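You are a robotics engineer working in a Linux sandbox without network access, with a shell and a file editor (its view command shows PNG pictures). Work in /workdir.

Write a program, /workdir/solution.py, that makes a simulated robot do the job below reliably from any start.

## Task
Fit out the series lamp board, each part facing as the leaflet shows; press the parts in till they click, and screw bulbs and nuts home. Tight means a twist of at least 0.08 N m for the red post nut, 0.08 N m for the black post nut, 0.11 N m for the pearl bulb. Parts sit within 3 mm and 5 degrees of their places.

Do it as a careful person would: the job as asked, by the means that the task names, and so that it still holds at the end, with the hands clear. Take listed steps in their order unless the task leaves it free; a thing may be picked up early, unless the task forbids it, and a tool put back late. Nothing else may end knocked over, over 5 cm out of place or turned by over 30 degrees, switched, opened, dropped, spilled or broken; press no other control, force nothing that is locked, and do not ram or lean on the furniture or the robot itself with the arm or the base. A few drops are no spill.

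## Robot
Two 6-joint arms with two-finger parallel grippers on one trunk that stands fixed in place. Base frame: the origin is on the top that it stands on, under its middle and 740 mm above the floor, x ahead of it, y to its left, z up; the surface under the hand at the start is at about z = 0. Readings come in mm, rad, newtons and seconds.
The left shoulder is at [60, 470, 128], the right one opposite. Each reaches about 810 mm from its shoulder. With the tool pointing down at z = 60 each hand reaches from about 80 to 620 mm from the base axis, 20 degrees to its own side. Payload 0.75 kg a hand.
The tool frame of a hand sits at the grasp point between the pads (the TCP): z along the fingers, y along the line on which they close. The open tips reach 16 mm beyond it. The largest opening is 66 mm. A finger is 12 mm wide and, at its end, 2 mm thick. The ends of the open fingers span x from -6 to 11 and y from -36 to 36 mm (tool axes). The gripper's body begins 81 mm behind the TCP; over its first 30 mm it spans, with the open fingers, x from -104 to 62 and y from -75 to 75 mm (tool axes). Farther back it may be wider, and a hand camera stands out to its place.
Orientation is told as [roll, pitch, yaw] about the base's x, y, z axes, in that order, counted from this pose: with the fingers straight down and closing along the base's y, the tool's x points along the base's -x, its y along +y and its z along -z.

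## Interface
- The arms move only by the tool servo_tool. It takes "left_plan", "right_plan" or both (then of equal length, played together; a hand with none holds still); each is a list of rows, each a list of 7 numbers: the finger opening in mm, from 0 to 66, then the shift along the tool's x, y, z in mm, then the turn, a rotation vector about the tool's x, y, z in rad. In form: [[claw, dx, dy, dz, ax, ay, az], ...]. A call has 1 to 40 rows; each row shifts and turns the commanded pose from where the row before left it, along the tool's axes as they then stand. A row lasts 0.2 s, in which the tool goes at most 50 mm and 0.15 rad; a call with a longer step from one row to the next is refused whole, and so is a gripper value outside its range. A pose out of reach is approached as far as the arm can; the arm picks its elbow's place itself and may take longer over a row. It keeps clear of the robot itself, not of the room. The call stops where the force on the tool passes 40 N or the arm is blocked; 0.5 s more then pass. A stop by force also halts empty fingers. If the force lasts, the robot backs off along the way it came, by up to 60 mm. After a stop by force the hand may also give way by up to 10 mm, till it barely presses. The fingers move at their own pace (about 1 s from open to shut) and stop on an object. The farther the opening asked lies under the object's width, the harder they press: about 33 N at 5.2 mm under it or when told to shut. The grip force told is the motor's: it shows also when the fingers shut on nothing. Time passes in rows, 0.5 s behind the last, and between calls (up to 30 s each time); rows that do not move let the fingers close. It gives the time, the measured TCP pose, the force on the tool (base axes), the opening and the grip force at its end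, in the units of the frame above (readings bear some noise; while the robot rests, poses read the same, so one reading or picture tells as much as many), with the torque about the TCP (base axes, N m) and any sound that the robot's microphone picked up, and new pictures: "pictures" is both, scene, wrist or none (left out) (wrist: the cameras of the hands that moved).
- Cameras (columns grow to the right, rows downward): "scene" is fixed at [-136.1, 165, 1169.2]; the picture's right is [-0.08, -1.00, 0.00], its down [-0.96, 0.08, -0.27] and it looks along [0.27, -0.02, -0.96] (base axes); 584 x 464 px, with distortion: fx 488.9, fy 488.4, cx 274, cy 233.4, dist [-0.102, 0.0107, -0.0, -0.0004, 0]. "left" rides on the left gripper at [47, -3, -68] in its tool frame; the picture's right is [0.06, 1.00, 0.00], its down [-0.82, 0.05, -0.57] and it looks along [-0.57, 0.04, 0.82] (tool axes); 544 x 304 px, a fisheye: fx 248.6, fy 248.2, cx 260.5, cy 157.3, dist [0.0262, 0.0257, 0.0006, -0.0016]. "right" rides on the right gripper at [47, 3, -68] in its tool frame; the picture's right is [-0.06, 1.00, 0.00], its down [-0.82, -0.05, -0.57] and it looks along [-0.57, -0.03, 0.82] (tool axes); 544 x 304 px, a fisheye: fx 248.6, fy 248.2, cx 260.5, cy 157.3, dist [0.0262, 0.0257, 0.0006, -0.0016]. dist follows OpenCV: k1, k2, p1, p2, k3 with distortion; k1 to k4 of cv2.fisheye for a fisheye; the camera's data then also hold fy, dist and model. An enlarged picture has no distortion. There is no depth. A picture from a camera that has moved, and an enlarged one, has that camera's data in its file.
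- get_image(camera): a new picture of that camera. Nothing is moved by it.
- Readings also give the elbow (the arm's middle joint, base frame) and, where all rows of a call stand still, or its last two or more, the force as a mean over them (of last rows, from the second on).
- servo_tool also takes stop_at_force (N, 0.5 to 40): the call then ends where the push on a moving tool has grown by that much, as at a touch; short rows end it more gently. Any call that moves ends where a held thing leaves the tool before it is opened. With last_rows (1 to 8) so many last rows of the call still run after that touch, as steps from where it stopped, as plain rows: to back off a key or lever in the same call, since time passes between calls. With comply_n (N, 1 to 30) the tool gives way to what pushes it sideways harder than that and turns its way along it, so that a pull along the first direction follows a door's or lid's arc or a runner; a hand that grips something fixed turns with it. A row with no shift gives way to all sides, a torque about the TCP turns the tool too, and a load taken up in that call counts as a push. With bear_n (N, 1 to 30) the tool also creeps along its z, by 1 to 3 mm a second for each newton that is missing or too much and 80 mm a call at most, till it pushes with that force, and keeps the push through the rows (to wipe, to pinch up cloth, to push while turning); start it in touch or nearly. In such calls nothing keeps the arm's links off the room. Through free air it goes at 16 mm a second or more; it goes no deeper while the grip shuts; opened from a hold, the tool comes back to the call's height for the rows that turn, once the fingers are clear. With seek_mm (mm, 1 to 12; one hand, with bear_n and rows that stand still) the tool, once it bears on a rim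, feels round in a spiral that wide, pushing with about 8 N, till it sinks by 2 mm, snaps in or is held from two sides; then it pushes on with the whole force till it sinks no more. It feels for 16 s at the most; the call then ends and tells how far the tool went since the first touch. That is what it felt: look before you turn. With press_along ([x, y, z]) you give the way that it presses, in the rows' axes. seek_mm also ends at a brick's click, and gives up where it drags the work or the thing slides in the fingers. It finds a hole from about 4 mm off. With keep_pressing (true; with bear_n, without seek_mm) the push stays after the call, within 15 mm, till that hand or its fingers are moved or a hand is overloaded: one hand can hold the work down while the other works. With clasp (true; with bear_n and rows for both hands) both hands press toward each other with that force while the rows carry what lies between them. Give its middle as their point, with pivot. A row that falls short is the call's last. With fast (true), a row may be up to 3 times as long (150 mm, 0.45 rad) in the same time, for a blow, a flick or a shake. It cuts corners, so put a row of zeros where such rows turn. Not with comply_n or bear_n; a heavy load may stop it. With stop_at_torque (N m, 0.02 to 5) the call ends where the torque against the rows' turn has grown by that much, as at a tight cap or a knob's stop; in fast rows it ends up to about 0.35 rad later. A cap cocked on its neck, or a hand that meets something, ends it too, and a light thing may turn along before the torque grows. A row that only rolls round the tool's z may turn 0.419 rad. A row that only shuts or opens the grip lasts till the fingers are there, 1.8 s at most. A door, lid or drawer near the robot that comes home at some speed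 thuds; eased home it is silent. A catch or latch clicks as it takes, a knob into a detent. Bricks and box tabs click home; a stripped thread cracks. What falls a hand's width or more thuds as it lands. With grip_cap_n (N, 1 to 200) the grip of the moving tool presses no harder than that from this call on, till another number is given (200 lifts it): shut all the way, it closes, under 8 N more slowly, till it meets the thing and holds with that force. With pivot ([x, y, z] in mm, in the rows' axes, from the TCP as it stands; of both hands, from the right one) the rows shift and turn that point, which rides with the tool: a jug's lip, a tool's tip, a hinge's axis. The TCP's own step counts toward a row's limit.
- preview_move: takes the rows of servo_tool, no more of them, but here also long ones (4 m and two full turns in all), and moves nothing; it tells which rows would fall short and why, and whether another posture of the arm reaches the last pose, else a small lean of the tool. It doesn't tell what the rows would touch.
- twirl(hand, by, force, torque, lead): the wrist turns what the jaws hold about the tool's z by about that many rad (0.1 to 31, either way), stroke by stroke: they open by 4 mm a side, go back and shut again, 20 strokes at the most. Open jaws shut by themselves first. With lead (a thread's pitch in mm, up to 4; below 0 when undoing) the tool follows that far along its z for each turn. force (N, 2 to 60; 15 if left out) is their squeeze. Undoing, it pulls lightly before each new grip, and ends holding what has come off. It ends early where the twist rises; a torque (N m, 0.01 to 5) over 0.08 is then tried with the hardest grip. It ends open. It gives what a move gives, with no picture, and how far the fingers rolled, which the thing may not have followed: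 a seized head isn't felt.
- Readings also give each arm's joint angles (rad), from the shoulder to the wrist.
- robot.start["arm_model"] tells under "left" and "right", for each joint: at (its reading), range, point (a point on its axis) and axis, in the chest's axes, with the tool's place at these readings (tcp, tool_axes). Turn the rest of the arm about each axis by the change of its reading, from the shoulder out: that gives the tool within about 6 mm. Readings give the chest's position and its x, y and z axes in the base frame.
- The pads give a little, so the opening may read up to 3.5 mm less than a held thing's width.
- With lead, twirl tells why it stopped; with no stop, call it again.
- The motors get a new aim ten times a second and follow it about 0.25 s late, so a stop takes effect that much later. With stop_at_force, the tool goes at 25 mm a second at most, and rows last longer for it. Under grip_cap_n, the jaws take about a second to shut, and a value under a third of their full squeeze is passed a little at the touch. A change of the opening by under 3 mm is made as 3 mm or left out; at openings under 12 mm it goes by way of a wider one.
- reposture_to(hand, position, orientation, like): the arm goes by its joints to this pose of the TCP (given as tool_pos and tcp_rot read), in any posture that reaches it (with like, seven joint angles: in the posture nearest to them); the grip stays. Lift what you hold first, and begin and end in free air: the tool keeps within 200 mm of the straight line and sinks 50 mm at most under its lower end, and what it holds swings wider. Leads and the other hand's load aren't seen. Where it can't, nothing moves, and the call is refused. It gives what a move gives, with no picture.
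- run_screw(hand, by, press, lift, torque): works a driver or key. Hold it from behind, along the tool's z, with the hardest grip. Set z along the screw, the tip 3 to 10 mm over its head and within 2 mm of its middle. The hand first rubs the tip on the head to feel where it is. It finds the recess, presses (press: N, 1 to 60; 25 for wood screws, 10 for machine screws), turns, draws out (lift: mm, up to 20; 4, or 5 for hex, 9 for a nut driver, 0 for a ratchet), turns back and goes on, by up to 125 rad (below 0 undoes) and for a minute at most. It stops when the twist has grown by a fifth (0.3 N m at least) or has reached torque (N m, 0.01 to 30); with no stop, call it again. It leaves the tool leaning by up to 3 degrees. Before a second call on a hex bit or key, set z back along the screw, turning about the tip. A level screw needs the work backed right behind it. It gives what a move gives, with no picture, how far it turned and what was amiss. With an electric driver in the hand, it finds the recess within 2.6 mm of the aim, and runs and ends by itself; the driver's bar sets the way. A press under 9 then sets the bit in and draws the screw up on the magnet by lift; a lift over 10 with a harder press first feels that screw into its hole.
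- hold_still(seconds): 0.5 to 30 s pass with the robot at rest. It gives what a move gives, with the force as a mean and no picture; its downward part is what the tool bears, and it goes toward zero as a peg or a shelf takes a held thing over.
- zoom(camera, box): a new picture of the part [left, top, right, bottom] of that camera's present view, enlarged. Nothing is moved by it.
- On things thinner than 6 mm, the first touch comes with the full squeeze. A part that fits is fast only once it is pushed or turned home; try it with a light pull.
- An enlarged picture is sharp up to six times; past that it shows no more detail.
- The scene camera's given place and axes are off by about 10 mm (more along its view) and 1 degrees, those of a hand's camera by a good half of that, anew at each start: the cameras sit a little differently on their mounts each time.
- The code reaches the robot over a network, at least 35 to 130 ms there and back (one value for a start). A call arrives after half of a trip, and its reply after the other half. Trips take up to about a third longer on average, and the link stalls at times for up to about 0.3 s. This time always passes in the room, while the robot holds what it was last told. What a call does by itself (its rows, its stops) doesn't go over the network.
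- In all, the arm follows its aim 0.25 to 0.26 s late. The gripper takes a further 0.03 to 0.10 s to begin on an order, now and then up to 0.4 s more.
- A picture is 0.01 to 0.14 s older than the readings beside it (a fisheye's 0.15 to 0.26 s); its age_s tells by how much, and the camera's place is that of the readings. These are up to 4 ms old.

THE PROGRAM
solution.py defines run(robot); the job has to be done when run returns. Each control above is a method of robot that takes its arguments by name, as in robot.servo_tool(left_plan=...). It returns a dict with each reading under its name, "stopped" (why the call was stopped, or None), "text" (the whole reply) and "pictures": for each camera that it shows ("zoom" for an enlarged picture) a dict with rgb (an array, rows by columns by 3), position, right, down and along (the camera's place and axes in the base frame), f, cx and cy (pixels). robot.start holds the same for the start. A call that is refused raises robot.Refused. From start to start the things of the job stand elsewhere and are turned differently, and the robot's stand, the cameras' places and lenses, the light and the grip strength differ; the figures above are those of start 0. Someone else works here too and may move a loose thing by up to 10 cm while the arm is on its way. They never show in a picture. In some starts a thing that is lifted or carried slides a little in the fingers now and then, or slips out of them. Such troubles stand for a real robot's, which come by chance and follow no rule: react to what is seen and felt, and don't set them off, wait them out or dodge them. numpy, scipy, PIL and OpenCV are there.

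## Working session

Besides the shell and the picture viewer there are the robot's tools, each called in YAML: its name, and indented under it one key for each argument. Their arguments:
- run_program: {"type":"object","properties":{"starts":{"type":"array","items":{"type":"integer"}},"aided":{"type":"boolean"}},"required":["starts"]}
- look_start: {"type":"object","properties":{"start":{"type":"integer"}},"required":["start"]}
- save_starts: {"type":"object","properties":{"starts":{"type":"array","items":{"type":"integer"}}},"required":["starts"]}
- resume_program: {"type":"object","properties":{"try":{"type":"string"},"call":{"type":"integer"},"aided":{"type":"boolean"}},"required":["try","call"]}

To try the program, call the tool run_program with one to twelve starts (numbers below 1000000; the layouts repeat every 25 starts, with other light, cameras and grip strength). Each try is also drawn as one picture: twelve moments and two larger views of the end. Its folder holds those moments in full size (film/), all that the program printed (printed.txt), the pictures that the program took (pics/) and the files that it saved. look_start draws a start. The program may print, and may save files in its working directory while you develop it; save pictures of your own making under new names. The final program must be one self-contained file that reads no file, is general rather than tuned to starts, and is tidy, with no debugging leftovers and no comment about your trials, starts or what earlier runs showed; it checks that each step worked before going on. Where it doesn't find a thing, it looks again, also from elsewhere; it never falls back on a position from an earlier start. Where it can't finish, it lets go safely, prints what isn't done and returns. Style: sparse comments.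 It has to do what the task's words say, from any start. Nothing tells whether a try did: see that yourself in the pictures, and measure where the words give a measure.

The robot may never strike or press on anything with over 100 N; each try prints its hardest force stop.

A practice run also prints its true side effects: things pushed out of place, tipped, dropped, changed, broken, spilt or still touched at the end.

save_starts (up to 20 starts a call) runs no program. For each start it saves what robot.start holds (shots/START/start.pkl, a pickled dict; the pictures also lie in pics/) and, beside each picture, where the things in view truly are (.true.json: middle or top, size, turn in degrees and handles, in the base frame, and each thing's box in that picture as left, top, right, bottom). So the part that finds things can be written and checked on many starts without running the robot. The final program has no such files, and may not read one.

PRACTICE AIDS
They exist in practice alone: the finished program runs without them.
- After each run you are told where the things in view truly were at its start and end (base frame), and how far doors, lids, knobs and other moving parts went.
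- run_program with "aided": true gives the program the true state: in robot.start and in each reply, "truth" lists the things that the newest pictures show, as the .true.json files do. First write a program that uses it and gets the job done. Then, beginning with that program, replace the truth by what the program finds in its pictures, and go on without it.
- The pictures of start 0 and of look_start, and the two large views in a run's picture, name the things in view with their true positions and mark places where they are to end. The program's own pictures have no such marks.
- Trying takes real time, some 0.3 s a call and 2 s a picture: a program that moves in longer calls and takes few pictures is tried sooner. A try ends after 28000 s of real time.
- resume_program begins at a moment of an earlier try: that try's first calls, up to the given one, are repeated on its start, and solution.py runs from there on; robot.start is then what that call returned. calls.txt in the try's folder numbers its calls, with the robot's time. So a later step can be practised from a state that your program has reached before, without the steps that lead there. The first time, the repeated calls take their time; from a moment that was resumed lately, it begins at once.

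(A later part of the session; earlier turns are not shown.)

```bash
cd /workdir && cat src/c_view.py src/d_models.py
```

```text
# ---------------------------------------------------------------- pictures and edge fitting

NUDGE = np.array([0.05] * 3 + [0.001] * 3)


class View:
    """A picture with its lens; points are given in the camera's own axes."""

    def __init__(self, pic):
        self.rgb = np.ascontiguousarray(pic["rgb"])
        self.image = cv2.GaussianBlur(self.rgb.astype(np.float32), (0, 0), 0.7)
        self.size = np.array(self.rgb.shape[1::-1])
        self.f = np.array([pic["f"], pic.get("fy", pic["f"])], float)
        self.c = np.array([pic["cx"], pic["cy"]], float)
        self.dist = np.array(pic.get("dist", np.zeros(5)), float)
        self.fisheye = pic.get("model") == "fisheye"
        u, _, vt = np.linalg.svd(np.array([pic["right"], pic["down"], pic["along"]], float).T)
        self.told = pose(pic["position"], u @ vt)
        self.layers = {}

    def project(self, P):
        k = self.dist
        if self.fisheye:
            r = np.maximum(np.hypot(P[..., 0], P[..., 1]), 1e-9)
            a = np.arctan2(r, P[..., 2])
            b = a * a
            return P[..., :2] * (a * (1 + b * (k[0] + b * (k[1] + b * (k[2] + b * k[3])))) / r)[..., None] * self.f + self.c
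        xy = P[..., :2] / np.maximum(P[..., 2:], 1e-3)
        if k.any():
            x, y = xy[..., 0], xy[..., 1]
            b = np.minimum(x * x + y * y, 1.5)
            g = 1 + b * (k[0] + b * (k[1] + b * k[4]))
            xy = np.stack([x * g + 2 * k[2] * x * y + k[3] * (b + 2 * x * x),
                           y * g + k[2] * (b + 2 * y * y) + 2 * k[3] * x * y], -1)
        return xy * self.f + self.c

    def rays(self, uv):
        K = np.array([[self.f[0], 0, self.c[0]], [0, self.f[1], self.c[1]], [0, 0, 1]])
        uv = np.asarray(uv, float).reshape(-1, 1, 2)
        if self.fisheye:
            xy = cv2.fisheye.undistortPoints(uv, K, self.dist[:4])
        else:
            xy = cv2.undistortPoints(uv, K, self.dist)
        return unit(np.c_[xy[:, 0], np.ones(len(uv))])

    def inside(self, uv, margin=3):
        return ((uv > margin) & (uv < self.size - 1 - margin)).all(-1)

    def sample(self, uv):
        uv = uv.astype(np.float32)
        return cv2.remap(self.image, uv[..., 0], uv[..., 1], cv2.INTER_LINEAR, borderMode=cv2.BORDER_REPLICATE)

    def slopes(self, grain):
        """The change of colour along columns and rows, in a picture `grain` times as coarse."""
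        if grain not in self.layers:
            small = cv2.resize(self.image, None, fx=1 / grain, fy=1 / grain, interpolation=cv2.INTER_AREA)
            small = cv2.GaussianBlur(small, (0, 0), 0.8)
            gain = np.sqrt(140 / (small.mean(2, keepdims=True) + 20))
            layer = np.concatenate(np.gradient(small, axis=(1, 0)), 2) * gain
            layer[[0, -1]] = layer[:, [0, -1]] = 0
            self.layers[grain] = layer
        return self.layers[grain]


class Outline:
    """The edge points of a shape that a view should show, with the change of colour across each.

    With no `ground` given, what lies behind the shape may be lighter or darker than it.
    """

    def __init__(self, view, shape, T, others=(), ground="table", limit=900):
        eye = inv(T)[:3, 3]
        sight = shape.points - eye
        a, b = ((sight * n).sum(1) < 0 for n in shape.faces)
        P = apply(T, shape.points)
        k = np.flatnonzero(np.where(shape.smooth, a != b, a | b) & (P[:, 2] > 10) & view.inside(view.project(P)))
        if len(k) > 2 * limit:
            k = k[np.linspace(0, len(k) - 1, 2 * limit).astype(int)]
        span = np.linalg.norm(sight[k], axis=1)
        across = np.cross(sight[k] / span[:, None], shape.tangents[k])
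        step = unit(across) * np.maximum(0.2, 1.2 * span / view.f[0])[:, None]
        rays = unit(np.r_[sight[k] + step, sight[k] - step])
        depth, material, normal = shape.cast(eye, rays)
        own = np.isfinite(depth)
        hidden = np.zeros(len(rays), bool)
        for other, To in others:
            rel = inv(To) @ T
            d, m, _ = other.cast(apply(rel, eye), rays @ rel[:3, :3].T)
            front = d < depth
            hidden |= d < np.tile(span, 2) - 1.0
            depth[front], material[front], own[front] = d[front], m[front], False
        either = (material < 0).reshape(2, -1).any(0) & (ground is None)
        material[material < 0] = MATERIAL[ground or "table"]
        depth = np.minimum(depth, 1e5).reshape(2, -1)
        material, normal = material.reshape(2, -1), normal.reshape(2, -1, 3)
        slack = 1.0 + 4 * np.linalg.norm(step, axis=1)
        seen = (depth.max(0) > span - slack) & (depth.min(0) > span - 3 * slack) & own.reshape(2, -1).any(0)
        seen &= ~hidden.reshape(2, -1).any(0) & (np.linalg.norm(across, axis=1) > 0.3)
        crease = (normal[0] * normal[1]).sum(1) < 0.85
        seen &= (material[0] != material[1]) | crease | (np.abs(depth[0] - depth[1]) > 2 * slack)
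        self.index = k[seen]
        self.points, self.step = shape.points[self.index], step[seen]
        self.tangents = shape.tangents[self.index]
        shade = shape.dimming * own.reshape(2, -1) * np.minimum(1 - normal @ (view.told[2, :3] @ T[:3, :3]), 1)
        colours = PALETTE[material] * (1 - shade[..., None])
        change = (colours[0] - colours[1])[seen]
        self.contrast = np.where(either[seen], 0.0, np.linalg.norm(change, axis=1))
        self.change = np.where(self.contrast[:, None] > 45, unit(change), 3 ** -0.5)
        self.trust = np.where((self.contrast > 45) | either[seen], 1.0, 0.35)

    def __len__(self):
        return len(self.index)

    def place(self, view, T):
        self.uv = view.project(apply(T, self.points))
        along = unit(view.project(apply(T, self.points + 0.1 * self.tangents)) - self.uv)
        normal = along[:, ::-1] * [1, -1]
        side = ((view.project(apply(T, self.points + self.step)) - self.uv) * normal).sum(1)
        self.normal = normal * np.where(side < 0, -1, 1)[:, None]
        return along

    def search(self, view, T, reach):
        """Looks across each edge point for the few likeliest edges within `reach` pixels."""
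        along = self.place(view, T)
        s = np.arange(-int(reach) - 2, int(reach) + 3, dtype=float)
        line = self.uv[:, None] + s[:, None] * self.normal[:, None]
        profile = sum(view.sample(line + t * along[:, None]) for t in (-1.5, 0, 1.5)) / 3
        level = (profile[:, 2:] + profile[:, :-2]).mean(2, keepdims=True) / 2
        grad = (profile[:, 2:] - profile[:, :-2]) / 2 * np.sqrt(140 / (level + 20))
        size = np.linalg.norm(grad, axis=2)
        agree = (grad * self.change[:, None]).sum(2)
        power = np.where(self.contrast[:, None] > 45, np.maximum(agree, 0.1 * size), size)
        power *= view.inside(line[:, 1:-1], 1)
        lo, mid, hi = power[:, :-2], power[:, 1:-1], power[:, 2:]
        peaks = np.where((mid > lo) & (mid >= hi), mid, 0)
        best = np.argsort(-peaks, 1)[:, :4]
        lo, mid, hi, peaks = (np.take_along_axis(v, best, 1) for v in (lo, mid, hi, peaks))
        self.offset = s[2:-2][best] + np.clip(0.5 * (lo - hi) / np.minimum(lo - 2 * mid + hi, -1e-6), -0.5, 0.5)
        knee = 4 + self.contrast[:, None] / 16
        self.strength = peaks ** 2 / (peaks ** 2 + knee ** 2)

    def misfit(self, moved, blur):
        """Soft match of the points, shifted by `moved` pixels: the offsets still to go and their weights."""
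        r = self.offset - moved[:, None]
        w = self.strength * np.exp(-0.5 * (r / blur) ** 2)
        total = w.sum(1)
        return (w * r).sum(1) / np.maximum(total, 1e-9), self.trust * total / (total + 0.25)

    def moved(self, view, T):
        return ((view.project(apply(T, self.points)) - self.uv) * self.normal).sum(1)

    def support(self, view, T, blur=1.2):
        r = self.offset - self.moved(view, T)[:, None]
        return (self.strength * np.exp(-0.5 * (r / blur) ** 2)).max(1)


class Fit:
    def __init__(self, T, score=0.0, count=0, info=None):
        self.T, self.score, self.count = T, score, count
        self.info = np.zeros((6, 6)) if info is None else info


def fit_pose(view, shape, T, spread, reach, prior=None, others=(), ground="table", about=(0, 0, 0)):
    """Draws a shape's pose in the camera's axes onto the edges of the picture.

    `spread` tells how far it may lie from `prior` along and about the shape's own axes, through the point `about`.
    """
    C = pose(about)
    Ci = inv(C)
    prior = T if prior is None else prior
    stiff = np.diag(1 / np.square(spread))
    reach, last = max(reach, 3.0), False
    while True:
        line = Outline(view, shape, T, others, ground)
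        if len(line) < 12:
            return Fit(T)
        line.search(view, T, reach)
        J = np.stack([line.moved(view, T @ C @ twist(d) @ Ci) for d in np.diag(NUDGE)], 1) / NUDGE
        away = untwist(Ci @ inv(prior) @ T @ C)
        x = np.zeros(6)
        for blur in np.geomspace(reach / 2, max(reach / 6, 0.8), 8):
            r, w = line.misfit(J @ x, blur)
            # Neighbouring points share their errors, so they count as fewer.
            w = w / (max(blur, 1.0) ** 2 * max(1.0, len(line) / 150))
            info = (J.T * w) @ J
            x = x + np.linalg.solve(info + stiff, J.T @ (w * r) - stiff @ (away + x))
        T = T @ C @ twist(x) @ Ci
        if last:
            score = (line.support(view, T) * line.trust).sum() / line.trust.sum()
            return Fit(T, float(score), len(line), info)
        last = reach <= 3.0
        reach = max(3.0, reach * 0.5)


def likely_shifts(view, line, T, reach, count=3):
    """The shifts of an outline over the picture, up to `reach` pixels, at which it lies best on edges."""
    grain = max(1, int(round(reach / 12)))
    slopes = view.slopes(grain)
    line.place(view, T)
    k = np.unique(np.linspace(0, len(line) - 1, 160).astype(int))
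    steps = np.arange(-int(reach / grain) - 1, int(reach / grain) + 2)
    u, v = np.round((line.uv[k] + 0.5) / grain - 0.5).astype(int).T
    u = np.clip(u[:, None, None] + steps[None, None, :], 0, slopes.shape[1] - 1)
    v = np.clip(v[:, None, None] + steps[None, :, None], 0, slopes.shape[0] - 1)
    weights = (line.normal[k, :, None] * line.change[k, None, :]).reshape(-1, 6).astype(np.float32)
    power = np.einsum("kvuc,kc->kvu", slopes[v, u], weights)
    power = np.where(line.contrast[k, None, None] > 45, np.maximum(power, 0), power) ** 2
    total = np.tensordot(line.trust[k], power / (power + (4 + line.contrast[k, None, None] / 16) ** 2), 1)
    total /= line.trust[k].sum()
    v, u = np.nonzero((total == ndimage.maximum_filter(total, 3)) & (total >= 0.6 * total.max()))
    best = np.argsort(-total[v, u])[:count]
    return [(total[v[i], u[i]], steps[[u[i], v[i]]] * float(grain)) for i in best], grain


def shifted(view, line, T, pixels, spread, about):
    """The least unlikely change of the pose T that moves its outline by so many pixels."""
    C = pose(about)
    points = line.points[::max(1, len(line) // 40)]
    uv = view.project(apply(T, points))
    J = np.stack([(view.project(apply(T @ C @ twist(d) @ inv(C), points)) - uv).ravel() for d in np.diag(NUDGE)], 1)
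    J = J / NUDGE * spread
    loose = len(points) * (1 + 0.05 * norm(pixels)) ** 2
    x = np.linalg.solve(J.T @ J + loose * np.eye(6), J.T @ np.tile(pixels, len(points)))
    return T @ C @ twist(x * spread) @ inv(C)


def find_pose(view, shape, T, spread, reach, others=(), ground="table", about=(0, 0, 0), count=3):
    """Like fit_pose, from a guess that may be `reach` pixels off."""
    line = Outline(view, shape, T, others, ground, 200)
    if len(line) < 12:
        return Fit(T)
    shifts, grain = likely_shifts(view, line, T, reach, count)
    best = Fit(T)
    for _, pixels in shifts:
        start = shifted(view, line, T, pixels, spread, about)
        fit = fit_pose(view, shape, start, spread, max(4.0 * grain, 0.3 * reach), T, others, ground, about)
        if fit.score > best.score:
            best = fit
        if best.score > 0.68:
            break
    return best


# ---------------------------------------------------------------- the board, its parts and the fingers

TOP = 48.0


def board_solids():
    S = [box(360, 200, 0, TOP, "wood", lines=[1], uprights=False), decal(rect(110.2, 40.2, TOP, 110, -62), "cream")]
    S += [decal(rect(19.6, 34.6, TOP, x, -62), "pit") for x in (-135, -107, -79, -51)]
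    S += [decal(rect(41.6, 34.6, TOP, -12, -62), "pit"), decal(ring(42.5, TOP, 68, 63), "pit"),
          decal(rect(38.6, 38.6, TOP, 138, 63), "pit")]
    for x in (-140, -70, 0):
        S += [drum(52, TOP, 55.6, "cream", x, 63), drum(38, 55.6, 76, "cream", x, 63, lines=[1]),
              decal(ring(26.6, 76, x, 63), "well")]
    for x in (-135, -60):
        S += [box(53.7, 25.7, TOP, 59.7, "white", x, 4), decal(rect(34.6, 12.6, 59.7, x, 4), "pit")]
    S += [drum(5, TOP, 58, "steel", 20, 4, 12, lines=[], uprights=False)]
    S += [decal(ring(2.4, TOP, 20 + 19 * np.sin(a), 4 + 19 * np.cos(a), 10), "white") for a in 0.698 * np.arange(4)]
    for x, colour in ((85, "red"), (140, "black")):
        stud = [ring(d, z, x, 4, 12) for d, z in ((6, 53), (6, 63), (4, 65))]
        S += [drum(21, TOP, 53, colour, x, 4), Solid(stud, "brass", lines=[0, 2])]
    return S


def module_solids(extra=0.0):
    body = [rect(22 + extra, 39.9, 12.5), rect(22 + extra, 39.9, 21.9), rect(19.5 + extra, 37.7, 24)]
    return [box(19 + extra, 34, 0, 11, "slate", lines=[], uprights=False), box(26 + extra, 46, 11, 12.5, "white"),
            Solid(body, "white")]


def switch_solids():
    def sloped(corners):
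        return corners + np.outer(26.05 + 0.113 * corners[:, 1], UP)

    return module_solids() + [Solid([rect(16, 31.4, 23), sloped(rect(16, 31.4, 0))], "white", lines=[1]),
                              Solid([sloped(rect(8, 3.7, z, 0, 11.65)) for z in (-0.1, 0.25)], "red", [1], False)]


def socket_solids():
    holes = ((7.1, 0, 10.5), (5.4, 9.5, -9), (5.4, -9.5, -9))
    return module_solids(22) + [decal(ring(d, 24, x, y, 16), "bore") for d, x, y in holes]


def cover_solids():
    ends = [-92.0] + [x + s * 11.3 for x in (-67, -39, -11, 17) for s in (-1, 1)] + [33.7, 78.3, 92.0]
    bars = [(184, 8.7, 0, s * 24.65) for s in (1, -1)] + [(b - a, 40.6, (a + b) / 2, 0) for a, b in zip(ends[::2], ends[1::2])]
    return [box(w, l, 0, 9, "teal", x, y, lines=[1], uprights=False, walls="shade") for w, l, x, y in bars]


def voltmeter_solids():
    return [drum(42, 0, 12, "black", lines=[], uprights=False),
            Solid([ring(50.4, 12), ring(50.4, 23.9), ring(48.3, 25.2)], "black"),
            decal(ring(43.8, 25.2, n=40), "cream"), box(26, 7.8, 25.2, 25.9, "black", 0, -11.8)]


def ammeter_solids():
    return [box(38, 38, 0, 12, "black", lines=[], uprights=False), box(47.8, 47.8, 11.8, 25.3, "black"),
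            decal(rect(42.8, 42.8, 26), "cream"), decal(rect(25.5, 7.8, 26.15, 0, -11.4), "black")]


def knob_solids():
    return [drum(26, 0, 10, "black", walls="shade"), Solid([ring(26, 10), ring(23, 18)], "black", lines=[1]),
            decal(rect(2.3, 9.5, 18, 0, 6.7), "white"), decal(ring(5.6, 0, n=16), "bore").moved(pose(rot=DOWN_AXES))]


def fuse_solids():
    return [box(34, 12, 0, 9, "brass", lines=[], uprights=False), cushion(46, 18, 8.6, 15, 1.3, "white"),
            cushion(36, 14, 14.7, 28.8, 2.05, "white")]


def rack_solids():
    return [box(220, 50, 0, 20, "beech")] + [decal(ring(28.6, 20, x), "pit") for x in (-75, 0, 75)]


def bulb_solids():
    globe = [ring(44.4 * np.cos(a), 52.7 + 22.2 * np.sin(a)) for a in np.radians(np.linspace(-42, 86, 11))]
    return [Solid([ring(22, 0), ring(24.6, 2), ring(24.6, 23.6)], "steel", lines=[0, 1]),
            Solid([ring(25.8, 23.6), ring(32.5, 37.8)], "white", lines=[0]), Solid(globe, "white", lines=range(1, 11))]


def nut_solids(colour):
    return [drum(16.8, 0, 18, colour), decal(ring(6.4, 18, n=16), "bore")]


def finger_solids(opening):
    sections = ((35.8, 17.3, -30, -0.7, 13.25), (10, 1.55, 16, 3, 0.68))
    fingers = [Solid([rect(w, l, z, x, s * (opening / 2 + y)) for w, l, z, x, y in sections], "finger", lines=[1])
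               for s in (1, -1)]
    return fingers + [box(137, 145, -34, -30, "finger", -51.5, s * (opening / 2 + 77.5), lines=[], uprights=False)
                      for s in (1, -1)]


class Kind:
    """A sort of thing, the ways to hold it, and its places on the board.

    It looks the same after a turn by `period` (0: any turn). Its bottom meets the board at the height `entry`,
    sinks freely to `rest` and is home at `seat`. A grip is (turn, width, height of the contact, length of finger beyond the contact); a thread
    is (pitch, turns from end to end, twist that counts as tight in N m).
    """

    def __init__(self, name, solids, hue, period=2 * np.pi, grips=(), places=(), entry=TOP, seat=TOP, thread=None):
        self.name, self.hue, self.period, self.grips, self.places = name, hue, period, grips, places
        self.entry, self.seat, self.thread = entry, seat, thread
        self.rest = seat + (thread[0] * thread[1] if thread else 2.0)
        corners = np.concatenate([s.rings.reshape(-1, 3) for s in solids])
        self.size = np.r_[2 * np.abs(corners[:, :2]).max(0), corners[:, 2].max()]
        self.middle = UP * self.size[2] / 2
        self.round = len(solids[0].rings[0]) > 4
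        spacing = float(np.clip(self.size.max() / 55, 0.4, 1.5))
        self.shape, self.whole = Shape(solids, spacing), Shape([s.edged() for s in solids], spacing, 0.45)
        self.corners = np.r_[rect(*self.size[:2], 0), rect(*self.size)]
        self.hover = 6.0 if self.size[0] > 100 else 3.0

    def yaws(self, step):
        return np.arange(0, max(self.period - 1e-6, 1e-6), step)

    def falls(self):
        """The turns in which it may lie after a fall."""
        ways = np.arange(0, self.period or 1, np.pi / 2)
        tilts = [np.eye(3)] + [turn((t, 0, 0)) @ turn((0, 0, way)) for t in (0.6, 1.2, 1.75, 2.4) for way in ways]
        tilts = tilts[:1] if self.size[0] > 100 else tilts + [turn((np.pi, 0, 0))]
        return [turn((0, 0, yaw)) @ tilt for tilt in tilts for yaw in np.arange(24) * np.pi / 12]

    def lying(self, rot, x, y, floor):
        """Its pose when turned by `rot`, with its middle over (x, y) and its lowest point on the level `floor`."""
        middle = rot @ self.middle
        return pose((x - middle[0], y - middle[1], floor - (self.whole.points @ rot[2]).min()), rot)

    def lookalike_turns(self):
        """The turns after which only its marks tell a difference."""
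        return [] if self.round else self.yaws(np.pi / 2 if abs(self.size[0] - self.size[1]) < 5 else np.pi)[1:]


def square_grips(across_y, across_x, height):
    return [(k * np.pi / 2, across_x if k % 2 else across_y, height, 4.0) for k in range(4)]


def round_grips(width, height, depth, count=16):
    return [(k * 2 * np.pi / count, width, height, depth) for k in range(count)]


SWITCH = Kind("switch module", switch_solids(), "light", grips=square_grips(40, 22, 18.5),
              places=[(-135, -62), (-107, -62), (-79, -62)], seat=37)
PILOT = Kind("pilot lamp module", module_solids() + [box(16.8, 32.8, 24, 25.3, "red")], "light", np.pi,
             square_grips(40, 22, 18.5), [(-51, -62)], seat=37)
SOCKET = Kind("three-pin module", socket_solids(), "light", grips=square_grips(40, 44, 18.5), places=[(-12, -62)],
              seat=37)
COVER = Kind("cover plate", cover_solids(), "teal", grips=[(0, 58, 5.5, 3), (np.pi, 58, 5.5, 3)],
             places=[(-68, -62)], entry=61)
VOLTMETER = Kind("voltmeter", voltmeter_solids(), "light", grips=round_grips(50.4, 19, 4.5), places=[(68, 63)], seat=36)
AMMETER = Kind("ammeter", ammeter_solids(), "light", grips=square_grips(48, 48, 19), places=[(138, 63)], seat=36)
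KNOB = Kind("knob", knob_solids(), "dark", grips=round_grips(26, 7.5, 4), places=[(20, 4)], entry=58, seat=48)
FUSE = Kind("fuse carrier", fuse_solids(), "light", np.pi, square_grips(14, 36, 21.5), [(-135, 4), (-60, 4)],
            entry=60, seat=51)
RED_NUT = Kind("red nut", nut_solids("red"), "red", 0, round_grips(16.8, 10, 5), [(85, 4)], 65, 53, (1.0, 6, 0.08))
BLACK_NUT = Kind("black nut", nut_solids("black"), "dark", 0, round_grips(16.8, 10, 5), [(140, 4)], 65, 53, (1.0, 6, 0.08))
BULB = Kind("bulb", bulb_solids(), "light", 0, round_grips(44, 52.5, 14) + round_grips(44, 52.5, 26),
            [(-70, 63), (-140, 63), (0, 63)], 76, 56.5, (3.6, 2.5, 0.11))
RACK = Kind("rack", rack_solids(), "yellow", np.pi)

STEPS = [[SWITCH, PILOT, SOCKET], [COVER], [VOLTMETER, AMMETER], [KNOB, FUSE], [RED_NUT, BLACK_NUT], [BULB]]
KINDS = [kind for step in STEPS for kind in step] + [RACK]
LEAFLET = Shape([box(1, 420, 0, 297, "white").moved(twist([0, 0, 0, 0, np.pi / 6, 0]))], 8.0)
```

```bash
cd /workdir && cat src/e_kin.py src/f_calib.py src/g_arm.py src/h_room.py
```

```text
# ---------------------------------------------------------------- arm geometry

UPPER_ARM, FOREARM, HAND = np.array([60.0, 0.0, 300.0]), 300.0, 200.0
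JOINT_RANGE = np.array([[-3.054, 3.054], [-1.815, 1.221], [0.035, 3.106], [-3.054, 3.054], [-1.832, 2.199], [-3.054, 3.054]])


class Chain:
    """The nominal kinematics of one arm."""

    def __init__(self, side):
        self.sign = 1.0 if side == "right" else -1.0
        self.shoulder = np.array([60.0, -470.0 * self.sign, 128.0])

    def frames(self, q):
        s = self.sign
        T, out = pose(self.shoulder), []
        links = ((0, 0, 0), (0, 0, 0), UPPER_ARM, (0, 0, FOREARM), (0, 0, 0), (0, 0, 0))
        for link, axis, a in zip(links, ((0, 0, s), (0, 1, 0), (0, 1, 0), (0, 0, s), (0, 1, 0), (0, 0, s)), q):
            T = T @ pose(link, turn(np.array(axis) * a))
            out.append(T)
        return out + [T @ shift(z=HAND)]

    def forward(self, q):
        return self.frames(q)[-1]

    def inverse(self, T):
        """Joint angles with the elbow up; for a pose out of reach the arm is stretched toward it."""
        w = T[:3, 3] - HAND * T[:3, 2] - self.shoulder
        a, b = norm(UPPER_ARM), FOREARM
        d = np.clip(norm(w), 30, a + b - 1e-3)
        heading, lean = np.arctan2(w[1], w[0]), np.arctan2(np.hypot(w[0], w[1]), w[2])
        q2 = lean - np.arccos((a * a + d * d - b * b) / (2 * a * d)) - np.arctan2(UPPER_ARM[0], UPPER_ARM[2])
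        fore = lean + np.arccos((b * b + d * d - a * a) / (2 * b * d))
        M = (turn((0, 0, heading)) @ turn((0, fore, 0))).T @ T[:3, :3]
        s = self.sign
        return np.array([s * heading, q2, fore - q2, s * np.arctan2(M[1, 2], M[0, 2]),
                         np.arccos(np.clip(M[2, 2], -1, 1)), s * np.arctan2(M[2, 1], -M[2, 0])])


def gravity_torques(frames):
    """Rough torques of the arm's weight about its second to fifth joints (N m)."""
    masses = ((1, (30, 0, 150), 1.0), (2, (0, 0, 150), 0.8), (4, (0, 0, 80), 0.8))
    torques = []
    for j, axis in ((1, 1), (2, 1), (3, 2), (4, 1)):
        lever = sum(m * (apply(frames[k], c) - frames[j][:3, 3]) for k, c, m in masses if k >= min(j, 4))
        torques.append(0.00981 * (lever[0] * frames[j][1, axis] - lever[1] * frames[j][0, axis]))
    return np.array(torques)


class Calibration:
    """Where a hand and its camera truly are for a reading, learnt from sightings of the board and the fingers."""

    # Spreads of the joint offsets, the camera's mount, the arm's base and the sag of four joints.
    PRIOR = np.r_[0.01, 0.03, 0.03, [0.04] * 3, 6, 5, 8, [0.008] * 3, 30, 30, 2, 0.004, 0.004, 0.04, [0.002] * 4]

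    def __init__(self, chain, mount):
        self.chain, self.told_mount = chain, mount
        self.x = np.zeros(len(self.PRIOR))
        self.sightings = []

    def mount(self, x=None):
        x = self.x if x is None else x
        return pose(self.told_mount[:3, 3] + x[6:9], turn(x[9:12]) @ self.told_mount[:3, :3])

    def tool(self, q, x=None):
        x = self.x if x is None else x
        bent = q + x[:6]
        bent[1:5] += x[18:] * gravity_torques(self.chain.frames(q))
        return self.base(x) @ self.chain.forward(bent)

    def base(self, x=None):
        x = self.x if x is None else x
        return pose(self.chain.shoulder) @ twist(x[12:18]) @ pose(-self.chain.shoulder)

    def joints(self, T):
        """The joint angles to be read when the tool truly stands at T."""
        bent = self.chain.inverse(inv(self.base()) @ T)
        q = bent - self.x[:6]
        q[1:5] -= self.x[18:] * gravity_torques(self.chain.frames(q))
        return q

    def add(self, q, frame, fit, about, floor):
        """Notes a fitted thing that stands at `frame` in the room, or in the tool's axes if q is None."""
        C = pose(about)
        seen, known = fit.T @ C, inv(frame @ C)
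        cov = np.linalg.inv(fit.info + np.diag([1e-4] * 3 + [1.0] * 3)) + np.diag(np.square(floor))
        white = np.linalg.cholesky(np.linalg.inv(cov)).T

        def error(x):
            camera = self.mount(x) if q is None else self.tool(q, x) @ self.mount(x)
            return white @ untwist(known @ camera @ seen)

        self.sightings.append([error, None])
        self.solve(len(self.sightings) < 8)

    def solve(self, afresh):
        for _ in range(3 if afresh else 1):
            H, b = np.eye(len(self.x)), -self.x / self.PRIOR
            for s in self.sightings:
                e = s[0](self.x)
                if afresh or s[1] is None:
                    s[1] = np.stack([s[0](self.x + 0.01 * d) - e for d in np.diag(self.PRIOR)], 1) * 100
                w = 1.0 if afresh else min(1.0, 4 / max(norm(e), 1e-6))
                H, b = H + w * s[1].T @ s[1], b - w * s[1].T @ e
            self.x = self.x + self.PRIOR * np.linalg.solve(H, b)


# ---------------------------------------------------------------- moving an arm

TIP = np.array([0.0, 0.0, 16.0])
FULL_STRETCH = 602.0


class Setback(Exception):
    """A step didn't work and has to be begun anew."""


class Defeat(Exception):
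    """A step can't be done."""


def upright(p, yaw):
    """The tool pointing down at p; at yaw 0 its camera is on the robot's side."""
    return pose(p, turn((0, 0, yaw)) @ DOWN_AXES)


def rolled_like(T, other):
    return T @ flat(0, 0, yaw_of(inv(T) @ other))


def between(A, B, t):
    return pose(A[:3, 3] + t * (B[:3, 3] - A[:3, 3]), A[:3, :3] @ turn(t * rotvec(inv(A) @ B)))


class Eye:
    """A camera whose place in the room is `self.camera`."""

    def __init__(self, robot, name):
        self.robot, self.name = robot, name
        self.lens = View(robot.start["pictures"][name])

    def look(self, points=None, widest=150):
        """A new picture, enlarged round the given points of the room."""
        if points is None:
            reply = self.robot.get_image(camera=self.name)
        else:
            uv = self.lens.project(apply(inv(self.camera), points))
            lo, hi = np.maximum(uv.min(0), 0), np.minimum(uv.max(0), self.lens.size)
            half = float(np.clip((hi - lo).max() / 2, 45, widest))
            middle = np.clip((lo + hi) / 2, half, self.lens.size - half)
            reply = self.robot.zoom(camera=self.name, box=[int(v) for v in np.r_[middle - half, middle + half]])
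        return View(next(iter(reply["pictures"].values())))

    def in_the_way(self):
        return []


class Arm(Eye):
    """Poses given to an arm are true ones. Its commands lead each joint by what friction and weight take."""

    def __init__(self, robot, side):
        super().__init__(robot, side)
        self.chain, self.clicked = Chain(side), False
        self.take(robot.start)
        self.calibration = Calibration(self.chain, inv(self.read) @ self.lens.told)
        self.claw, self.aim, self.knows_fingers = 66.0, None, False
        self.sight_fingers(self.lens)

    def take(self, reply):
        self.reply = reply
        rot = Rotation.from_euler("xyz", reply[self.name + "_tcp_rot"]).as_matrix() @ DOWN_AXES
        self.read = pose(reply[self.name + "_tool_pos"], rot)
        self.q = self.chain.inverse(self.read)
        self.opening = reply[self.name + "_opening"]
        for sound in re.findall("snap|click|pop", str(reply.get("heard"))):
            self.clicked = sound != "pop"
        dbg_heard(reply)

    def rest_at(self, aim):
        self.aim, self.heading, self.bias, self.moved = aim, np.zeros(6), np.zeros(6), np.zeros(6, bool)

    def relax(self):
        """Commands the very pose that is read, so that the arm stops pushing."""
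        position, orientation, like = (self.reply[self.name + key] for key in ("_tool_pos", "_tcp_rot", "_joint angles"))
        self.rest_at(self.read)
        try:
            self.take(self.robot.reposture_to(hand=self.name, position=position, orientation=orientation, like=like))
        except self.robot.Refused as refusal:
            dbg("      relax refused", refusal)

    @property
    def tool(self):
        return self.calibration.tool(self.q)

    @property
    def camera(self):
        return self.tool @ self.calibration.mount()

    @property
    def shoulder(self):
        return apply(self.calibration.base(), self.chain.shoulder)

    def stretch(self, T):
        """The wrist's distance from the shoulder."""
        return norm(apply(T, -HAND * UP) - self.shoulder)

    def within_reach(self, T, limit=FULL_STRETCH):
        """T, leaning about the fingertips as far as the arm's length asks for."""
        tip = apply(T, TIP)
        axis = unit(np.cross(tip - self.shoulder, UP))
        for _ in range(6):
            excess = self.stretch(T) - limit
            if excess < 0.2:
                break
            T = pose(tip) @ pose(rot=turn(axis * min(excess / 190, 0.2))) @ pose(-tip) @ T
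        return T

    def joints(self, T):
        return self.calibration.joints(self.within_reach(T))

    def near_foot(self, T):
        return norm((T[:3, 3] - self.shoulder)[:2]) < 175

    def raised(self, T, height):
        """T, higher by so much: straight up, but along the fingers near the arm's own foot."""
        return shift(*height * (T[:3, 2] / T[2, 2] if self.near_foot(T) else UP)) @ T

    def friction(self, q):
        """How far each joint trails a command that moves on, and how far its load bends it."""
        load = gravity_torques(self.chain.frames(q))
        band = np.array([0.003, 0.0065 + 0.0019 * abs(load[0]), 0.0075, 0.003, 0.003, 0.003])
        return band, np.r_[0, 0.0028 * load[0], 0.0015 * load[1], 0, 0, 0]

    def rows(self, start, poses, longest=(48.0, 0.145)):
        rows = []
        for goal in poses:
            step = untwist(inv(start) @ goal)
            n = int(max(norm(step[:3]) / longest[0], norm(step[3:]) / longest[1])) + 1
            way = [between(start, goal, i / n) for i in range(n + 1)]
            rows += [[self.claw] + untwist(inv(a) @ b).tolist() for a, b in zip(way, way[1:])]
            start = goal
        return rows

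    def still(self, count):
        return [[self.claw, 0, 0, 0, 0, 0, 0]] * count

    def call(self, rows, **options):
        self.take(self.robot.servo_tool(**{self.name + "_plan": rows}, **options))
        return self.reply

    def follow(self, way, rest=1, takeup=1.0):
        """Goes through the joint angles in `way`, taking up each joint's slack where it turns round."""
        if self.aim is None:
            self.relax()
        start = at = self.q
        band, sag = self.friction(start)
        lead = self.chain.inverse(self.aim) - start + sag
        heading = np.where(self.moved, self.heading, np.clip((lead - self.bias) / band, -1, 1))
        bias, commands = lead - heading * band, []
        for q in way:
            pull = np.clip((q - at) / 0.002, -1, 1)
            heading = heading + takeup * np.abs(pull) * (np.sign(pull) - heading)
            bias = bias * np.exp(-np.abs(q - at).max() / 0.3)
            band, sag = self.friction(q)
            commands.append(self.chain.forward(q + heading * band - sag + bias))
            at = q
        rows = self.rows(self.aim, commands) + self.still(rest)
        self.aim = commands[-1]
        for i in range(0, len(rows), 40):
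            reply = self.call(rows[i:i + 40])
            if reply["stopped"] or "out of reach" in reply["text"]:
                dbg("      HALT", said(reply))
                self.relax()
                if reply["stopped"]:
                    raise Setback(reply["stopped"])
                return
        self.heading, self.bias, self.moved = heading, bias, np.abs(self.q - start) > 0.008
        track(self, start, way, heading, rest, len(rows))

    def line(self, T, step=30.0, start=None):
        start = self.tool if start is None else start
        d = untwist(inv(start) @ T)
        n = int(max(norm(d[:3]) / step, norm(d[3:]) / 0.12)) + 1
        return [self.joints(between(start, T, (i + 1) / n)) for i in range(n)]

    def move(self, T, step=30.0, rest=1):
        self.follow(self.line(T, step), rest)

    def miss(self, T, point=TIP, askance=0.018):
        """How far the tool's `point` is from where it would be with the tool at T, and whether the tool is askew."""
        T, tool = self.within_reach(T), self.tool
        return apply(T, point) - apply(tool, point), norm(rotvec(inv(T) @ tool)) > askance

    def settle(self, T, tolerance, height, tries, *aim):
        """Nudges the tool to T; gives the miss."""
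        for k in range(tries + 1):
            miss, askew = self.miss(T, *aim)
            if k == tries or (norm(miss[:2]) < tolerance and abs(miss[2]) < height and not askew):
                dbg("      settled", k, miss)
                return miss
            self.follow([self.joints(T if askew else shift(*miss) @ self.tool)], takeup=0.6)

    def lower(self, T, beyond, *aim):
        """Goes down to T in short steps, each mending the miss of the last, and on `beyond` unless it is borne."""
        step, stuck, T = 2.8, 0, shift(z=-beyond) @ T
        miss, askew = self.miss(T, *aim)
        while miss[2] < -1.2 and stuck < (2 if miss[2] > -beyond - 2.5 else 5):
            before, rest = miss[2], shift(z=max(-miss[2] - step, 0))
            self.follow([self.joints(rest @ (T if askew else shift(*miss) @ self.tool))], takeup=0.6)
            miss, askew = self.miss(T, *aim)
            stuck = stuck + 1 if miss[2] - before < 0.7 else 0
            dbg("        lower", miss, askew)

    def can_go(self, *poses):
        """Asks the robot whether the arm gets through these poses without meeting itself."""
        if self.aim is None:
            self.relax()
        q, way = self.chain.inverse(self.aim), []
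        for T in poses:
            goal = self.joints(T)
            n = int(np.abs(goal - q).max() / 0.6) + 1
            way += [self.chain.forward(q + (goal - q) * (i + 1) / n) for i in range(n)]
            q = goal
        try:
            reply = self.robot.preview_move(**{self.name + "_plan": self.rows(self.aim, way, (1000.0, 3.0))})
        except self.robot.Refused:
            return True
        dbg("      preview", reply["text"][:150])
        return "meet" not in reply["text"]

    def grip(self, opening):
        self.claw = float(np.clip(opening, 0, 66))
        self.call(self.still(1))

    def bear(self, force, rows=8, **options):
        """Presses straight down."""
        self.aim = None
        reply = self.call(self.still(rows), bear_n=force, press_along=(-self.tool[2, :3]).tolist(), **options)
        dbg("      bear", force, reply[self.name + "_force"], said(reply))

    @property
    def roll(self):
        """The last joint's angle, clockwise as the hand looks."""
        return self.chain.sign * self.q[5]

    def spin(self, angle, step=0.41, T=None, lead=0.0, rest=0, **options):
        """Rolls the hand on a thread of pitch `lead`; with T, it first floats there amid the joints' slack."""
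        rows, n = [], int(abs(angle) / step) + 1
        if T is not None:
            q = np.r_[self.joints(T)[:5], self.chain.inverse(self.aim)[5]]
            goal = self.chain.forward(q - self.friction(q)[1])
            rows = self.rows(self.aim, [goal])
            self.rest_at(goal)
        roll = np.array([0, 0, lead / (2 * np.pi), 0, 0, 1]) * angle
        reply = self.call(rows + [[self.claw] + (roll / n).tolist()] * n + self.still(rest), **options)
        self.rest_at(self.aim @ twist(roll))
        if reply["stopped"]:
            self.relax()
        return reply

    def sight_fingers(self, view):
        """Learns the camera's place on the hand from the fingers in a picture."""
        (fingers, T), = self.in_the_way()
        fit = max((find_pose(view, fingers, shift(z=depth) @ T, np.array([4] * 3 + [0.005] * 3), 28, about=TIP)
                   for depth in (0, -7, 7, -14, 14)), key=lambda fit: fit.score)
        dbg("fingers", fit.score, deg(untwist(inv(T) @ fit.T)))
        if fit.score > 0.72:
            self.calibration.add(None, np.eye(4), fit, TIP, [0.3, 0.15, 0.3, 0.01, 0.005, 0.005])
            self.knows_fingers = True

    def look(self, points=None, widest=150):
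        view = super().look(points, widest)
        self.q = self.chain.inverse(view.told @ inv(self.calibration.told_mount))
        return view

    def in_the_way(self):
        return [(Shape(finger_solids(self.opening), 0.7), inv(self.calibration.mount()))]


# ---------------------------------------------------------------- keeping clear

class Block:
    """An obstacle: a box of half sizes `half`, grown sideways by `radius`."""

    def __init__(self, T, half, radius=0.0):
        self.T, self.half, self.radius = T, np.array(half, float), radius
        self.extent = np.abs(T[:3, :3]) @ (self.half + [radius, radius, 0])

    def distance(self, points):
        d = np.abs((points - self.T[:3, 3]) @ self.T[:3, :3]) - self.half
        side = np.hypot(*np.maximum(d[:, :2], 0).T) + np.minimum(d[:, :2].max(1), 0) - self.radius
        return np.hypot(np.maximum(side, 0), np.maximum(d[:, 2], 0)) + np.minimum(np.maximum(side, d[:, 2]), 0)


def block_round(corners, T, round_):
    lo, hi = corners.min(0), corners.max(0)
    half = (hi - lo) / 2
    return Block(T @ pose(lo + half), half * UP, half[0]) if round_ else Block(T @ pose(lo + half), half)


def blocks_of(solids, T):
    return [block_round(s.rings.reshape(-1, 3), T, len(s.rings[0]) > 4) for s in solids if np.ptp(s.rings[..., 2]) > 1]


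def post(p, radius, height):
    return Block(shift(p[0], p[1], height / 2), UP * height / 2, radius)


def gap(points, blocks, enough=30.0):
    """The least distance between the points and the blocks, as far as it matters."""
    lo, hi = points.min(0), points.max(0)
    for block in blocks:
        centre = block.T[:3, 3]
        if (np.maximum(lo - centre, centre - hi) - block.extent).max() < enough:
            enough = min(enough, float(block.distance(points).min()))
    return enough


@lru_cache
def hand_points(opening):
    """Points on the hand's surface, in the tool's axes."""
    points = []
    for back in (0, 5, 10, 16, 23, 31, 40, 50, 62, 78, 97):
        for x in np.linspace(-1, 1, 3 + back // 30) * (6 + 0.28 * back) + 2.5:
            for y in (0.1 * back, 2 + 0.445 * back):
                points += [(x, s * (opening / 2 + y), 16 - back) for s in (1, -1)]
    rim = [(62, 0), (62, 25), (30, 45), (25, 75), (0, 75), (-25, 75), (-35, 35), (-70, 25), (-104, 20), (-104, 0)]
    points += [(x, s * y, z) for x, y in rim for s in (1, -1) for z in (-81, -111, -150)]
    points += [(47, 0, -55), (65, 0, -62), (0, 0, -81), (-50, 0, -81)]
    return np.r_[np.array(points, float), ring(100, -190, n=8), ring(100, -240, n=8)]


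def foot_gap(arm, T):
    """How far the robot reckons the hand to be from the arm's foot: by its readings, and with the fingers wide open."""
    points = apply(arm.chain.forward(arm.joints(T)), hand_points(66.0))
    return gap(points, [Block(shift(*arm.chain.shoulder[:2], 49), UP * 27, 103)], 40.0)


class Thing:
    """A loose thing as it was last seen."""

    def __init__(self, kind, T, quality=1.0, fit=None):
        self.kind, self.T, self.quality, self.fit = kind, T, quality, fit

    @property
    def middle(self):
        return apply(self.T, self.kind.middle)

    @property
    def standing(self):
        """Whether it stands upright on the table."""
        return self.T[2, 2] > 0.99 and self.T[2, 3] < 15

    def block(self):
        return block_round(self.kind.corners, self.T, self.kind.round)
```

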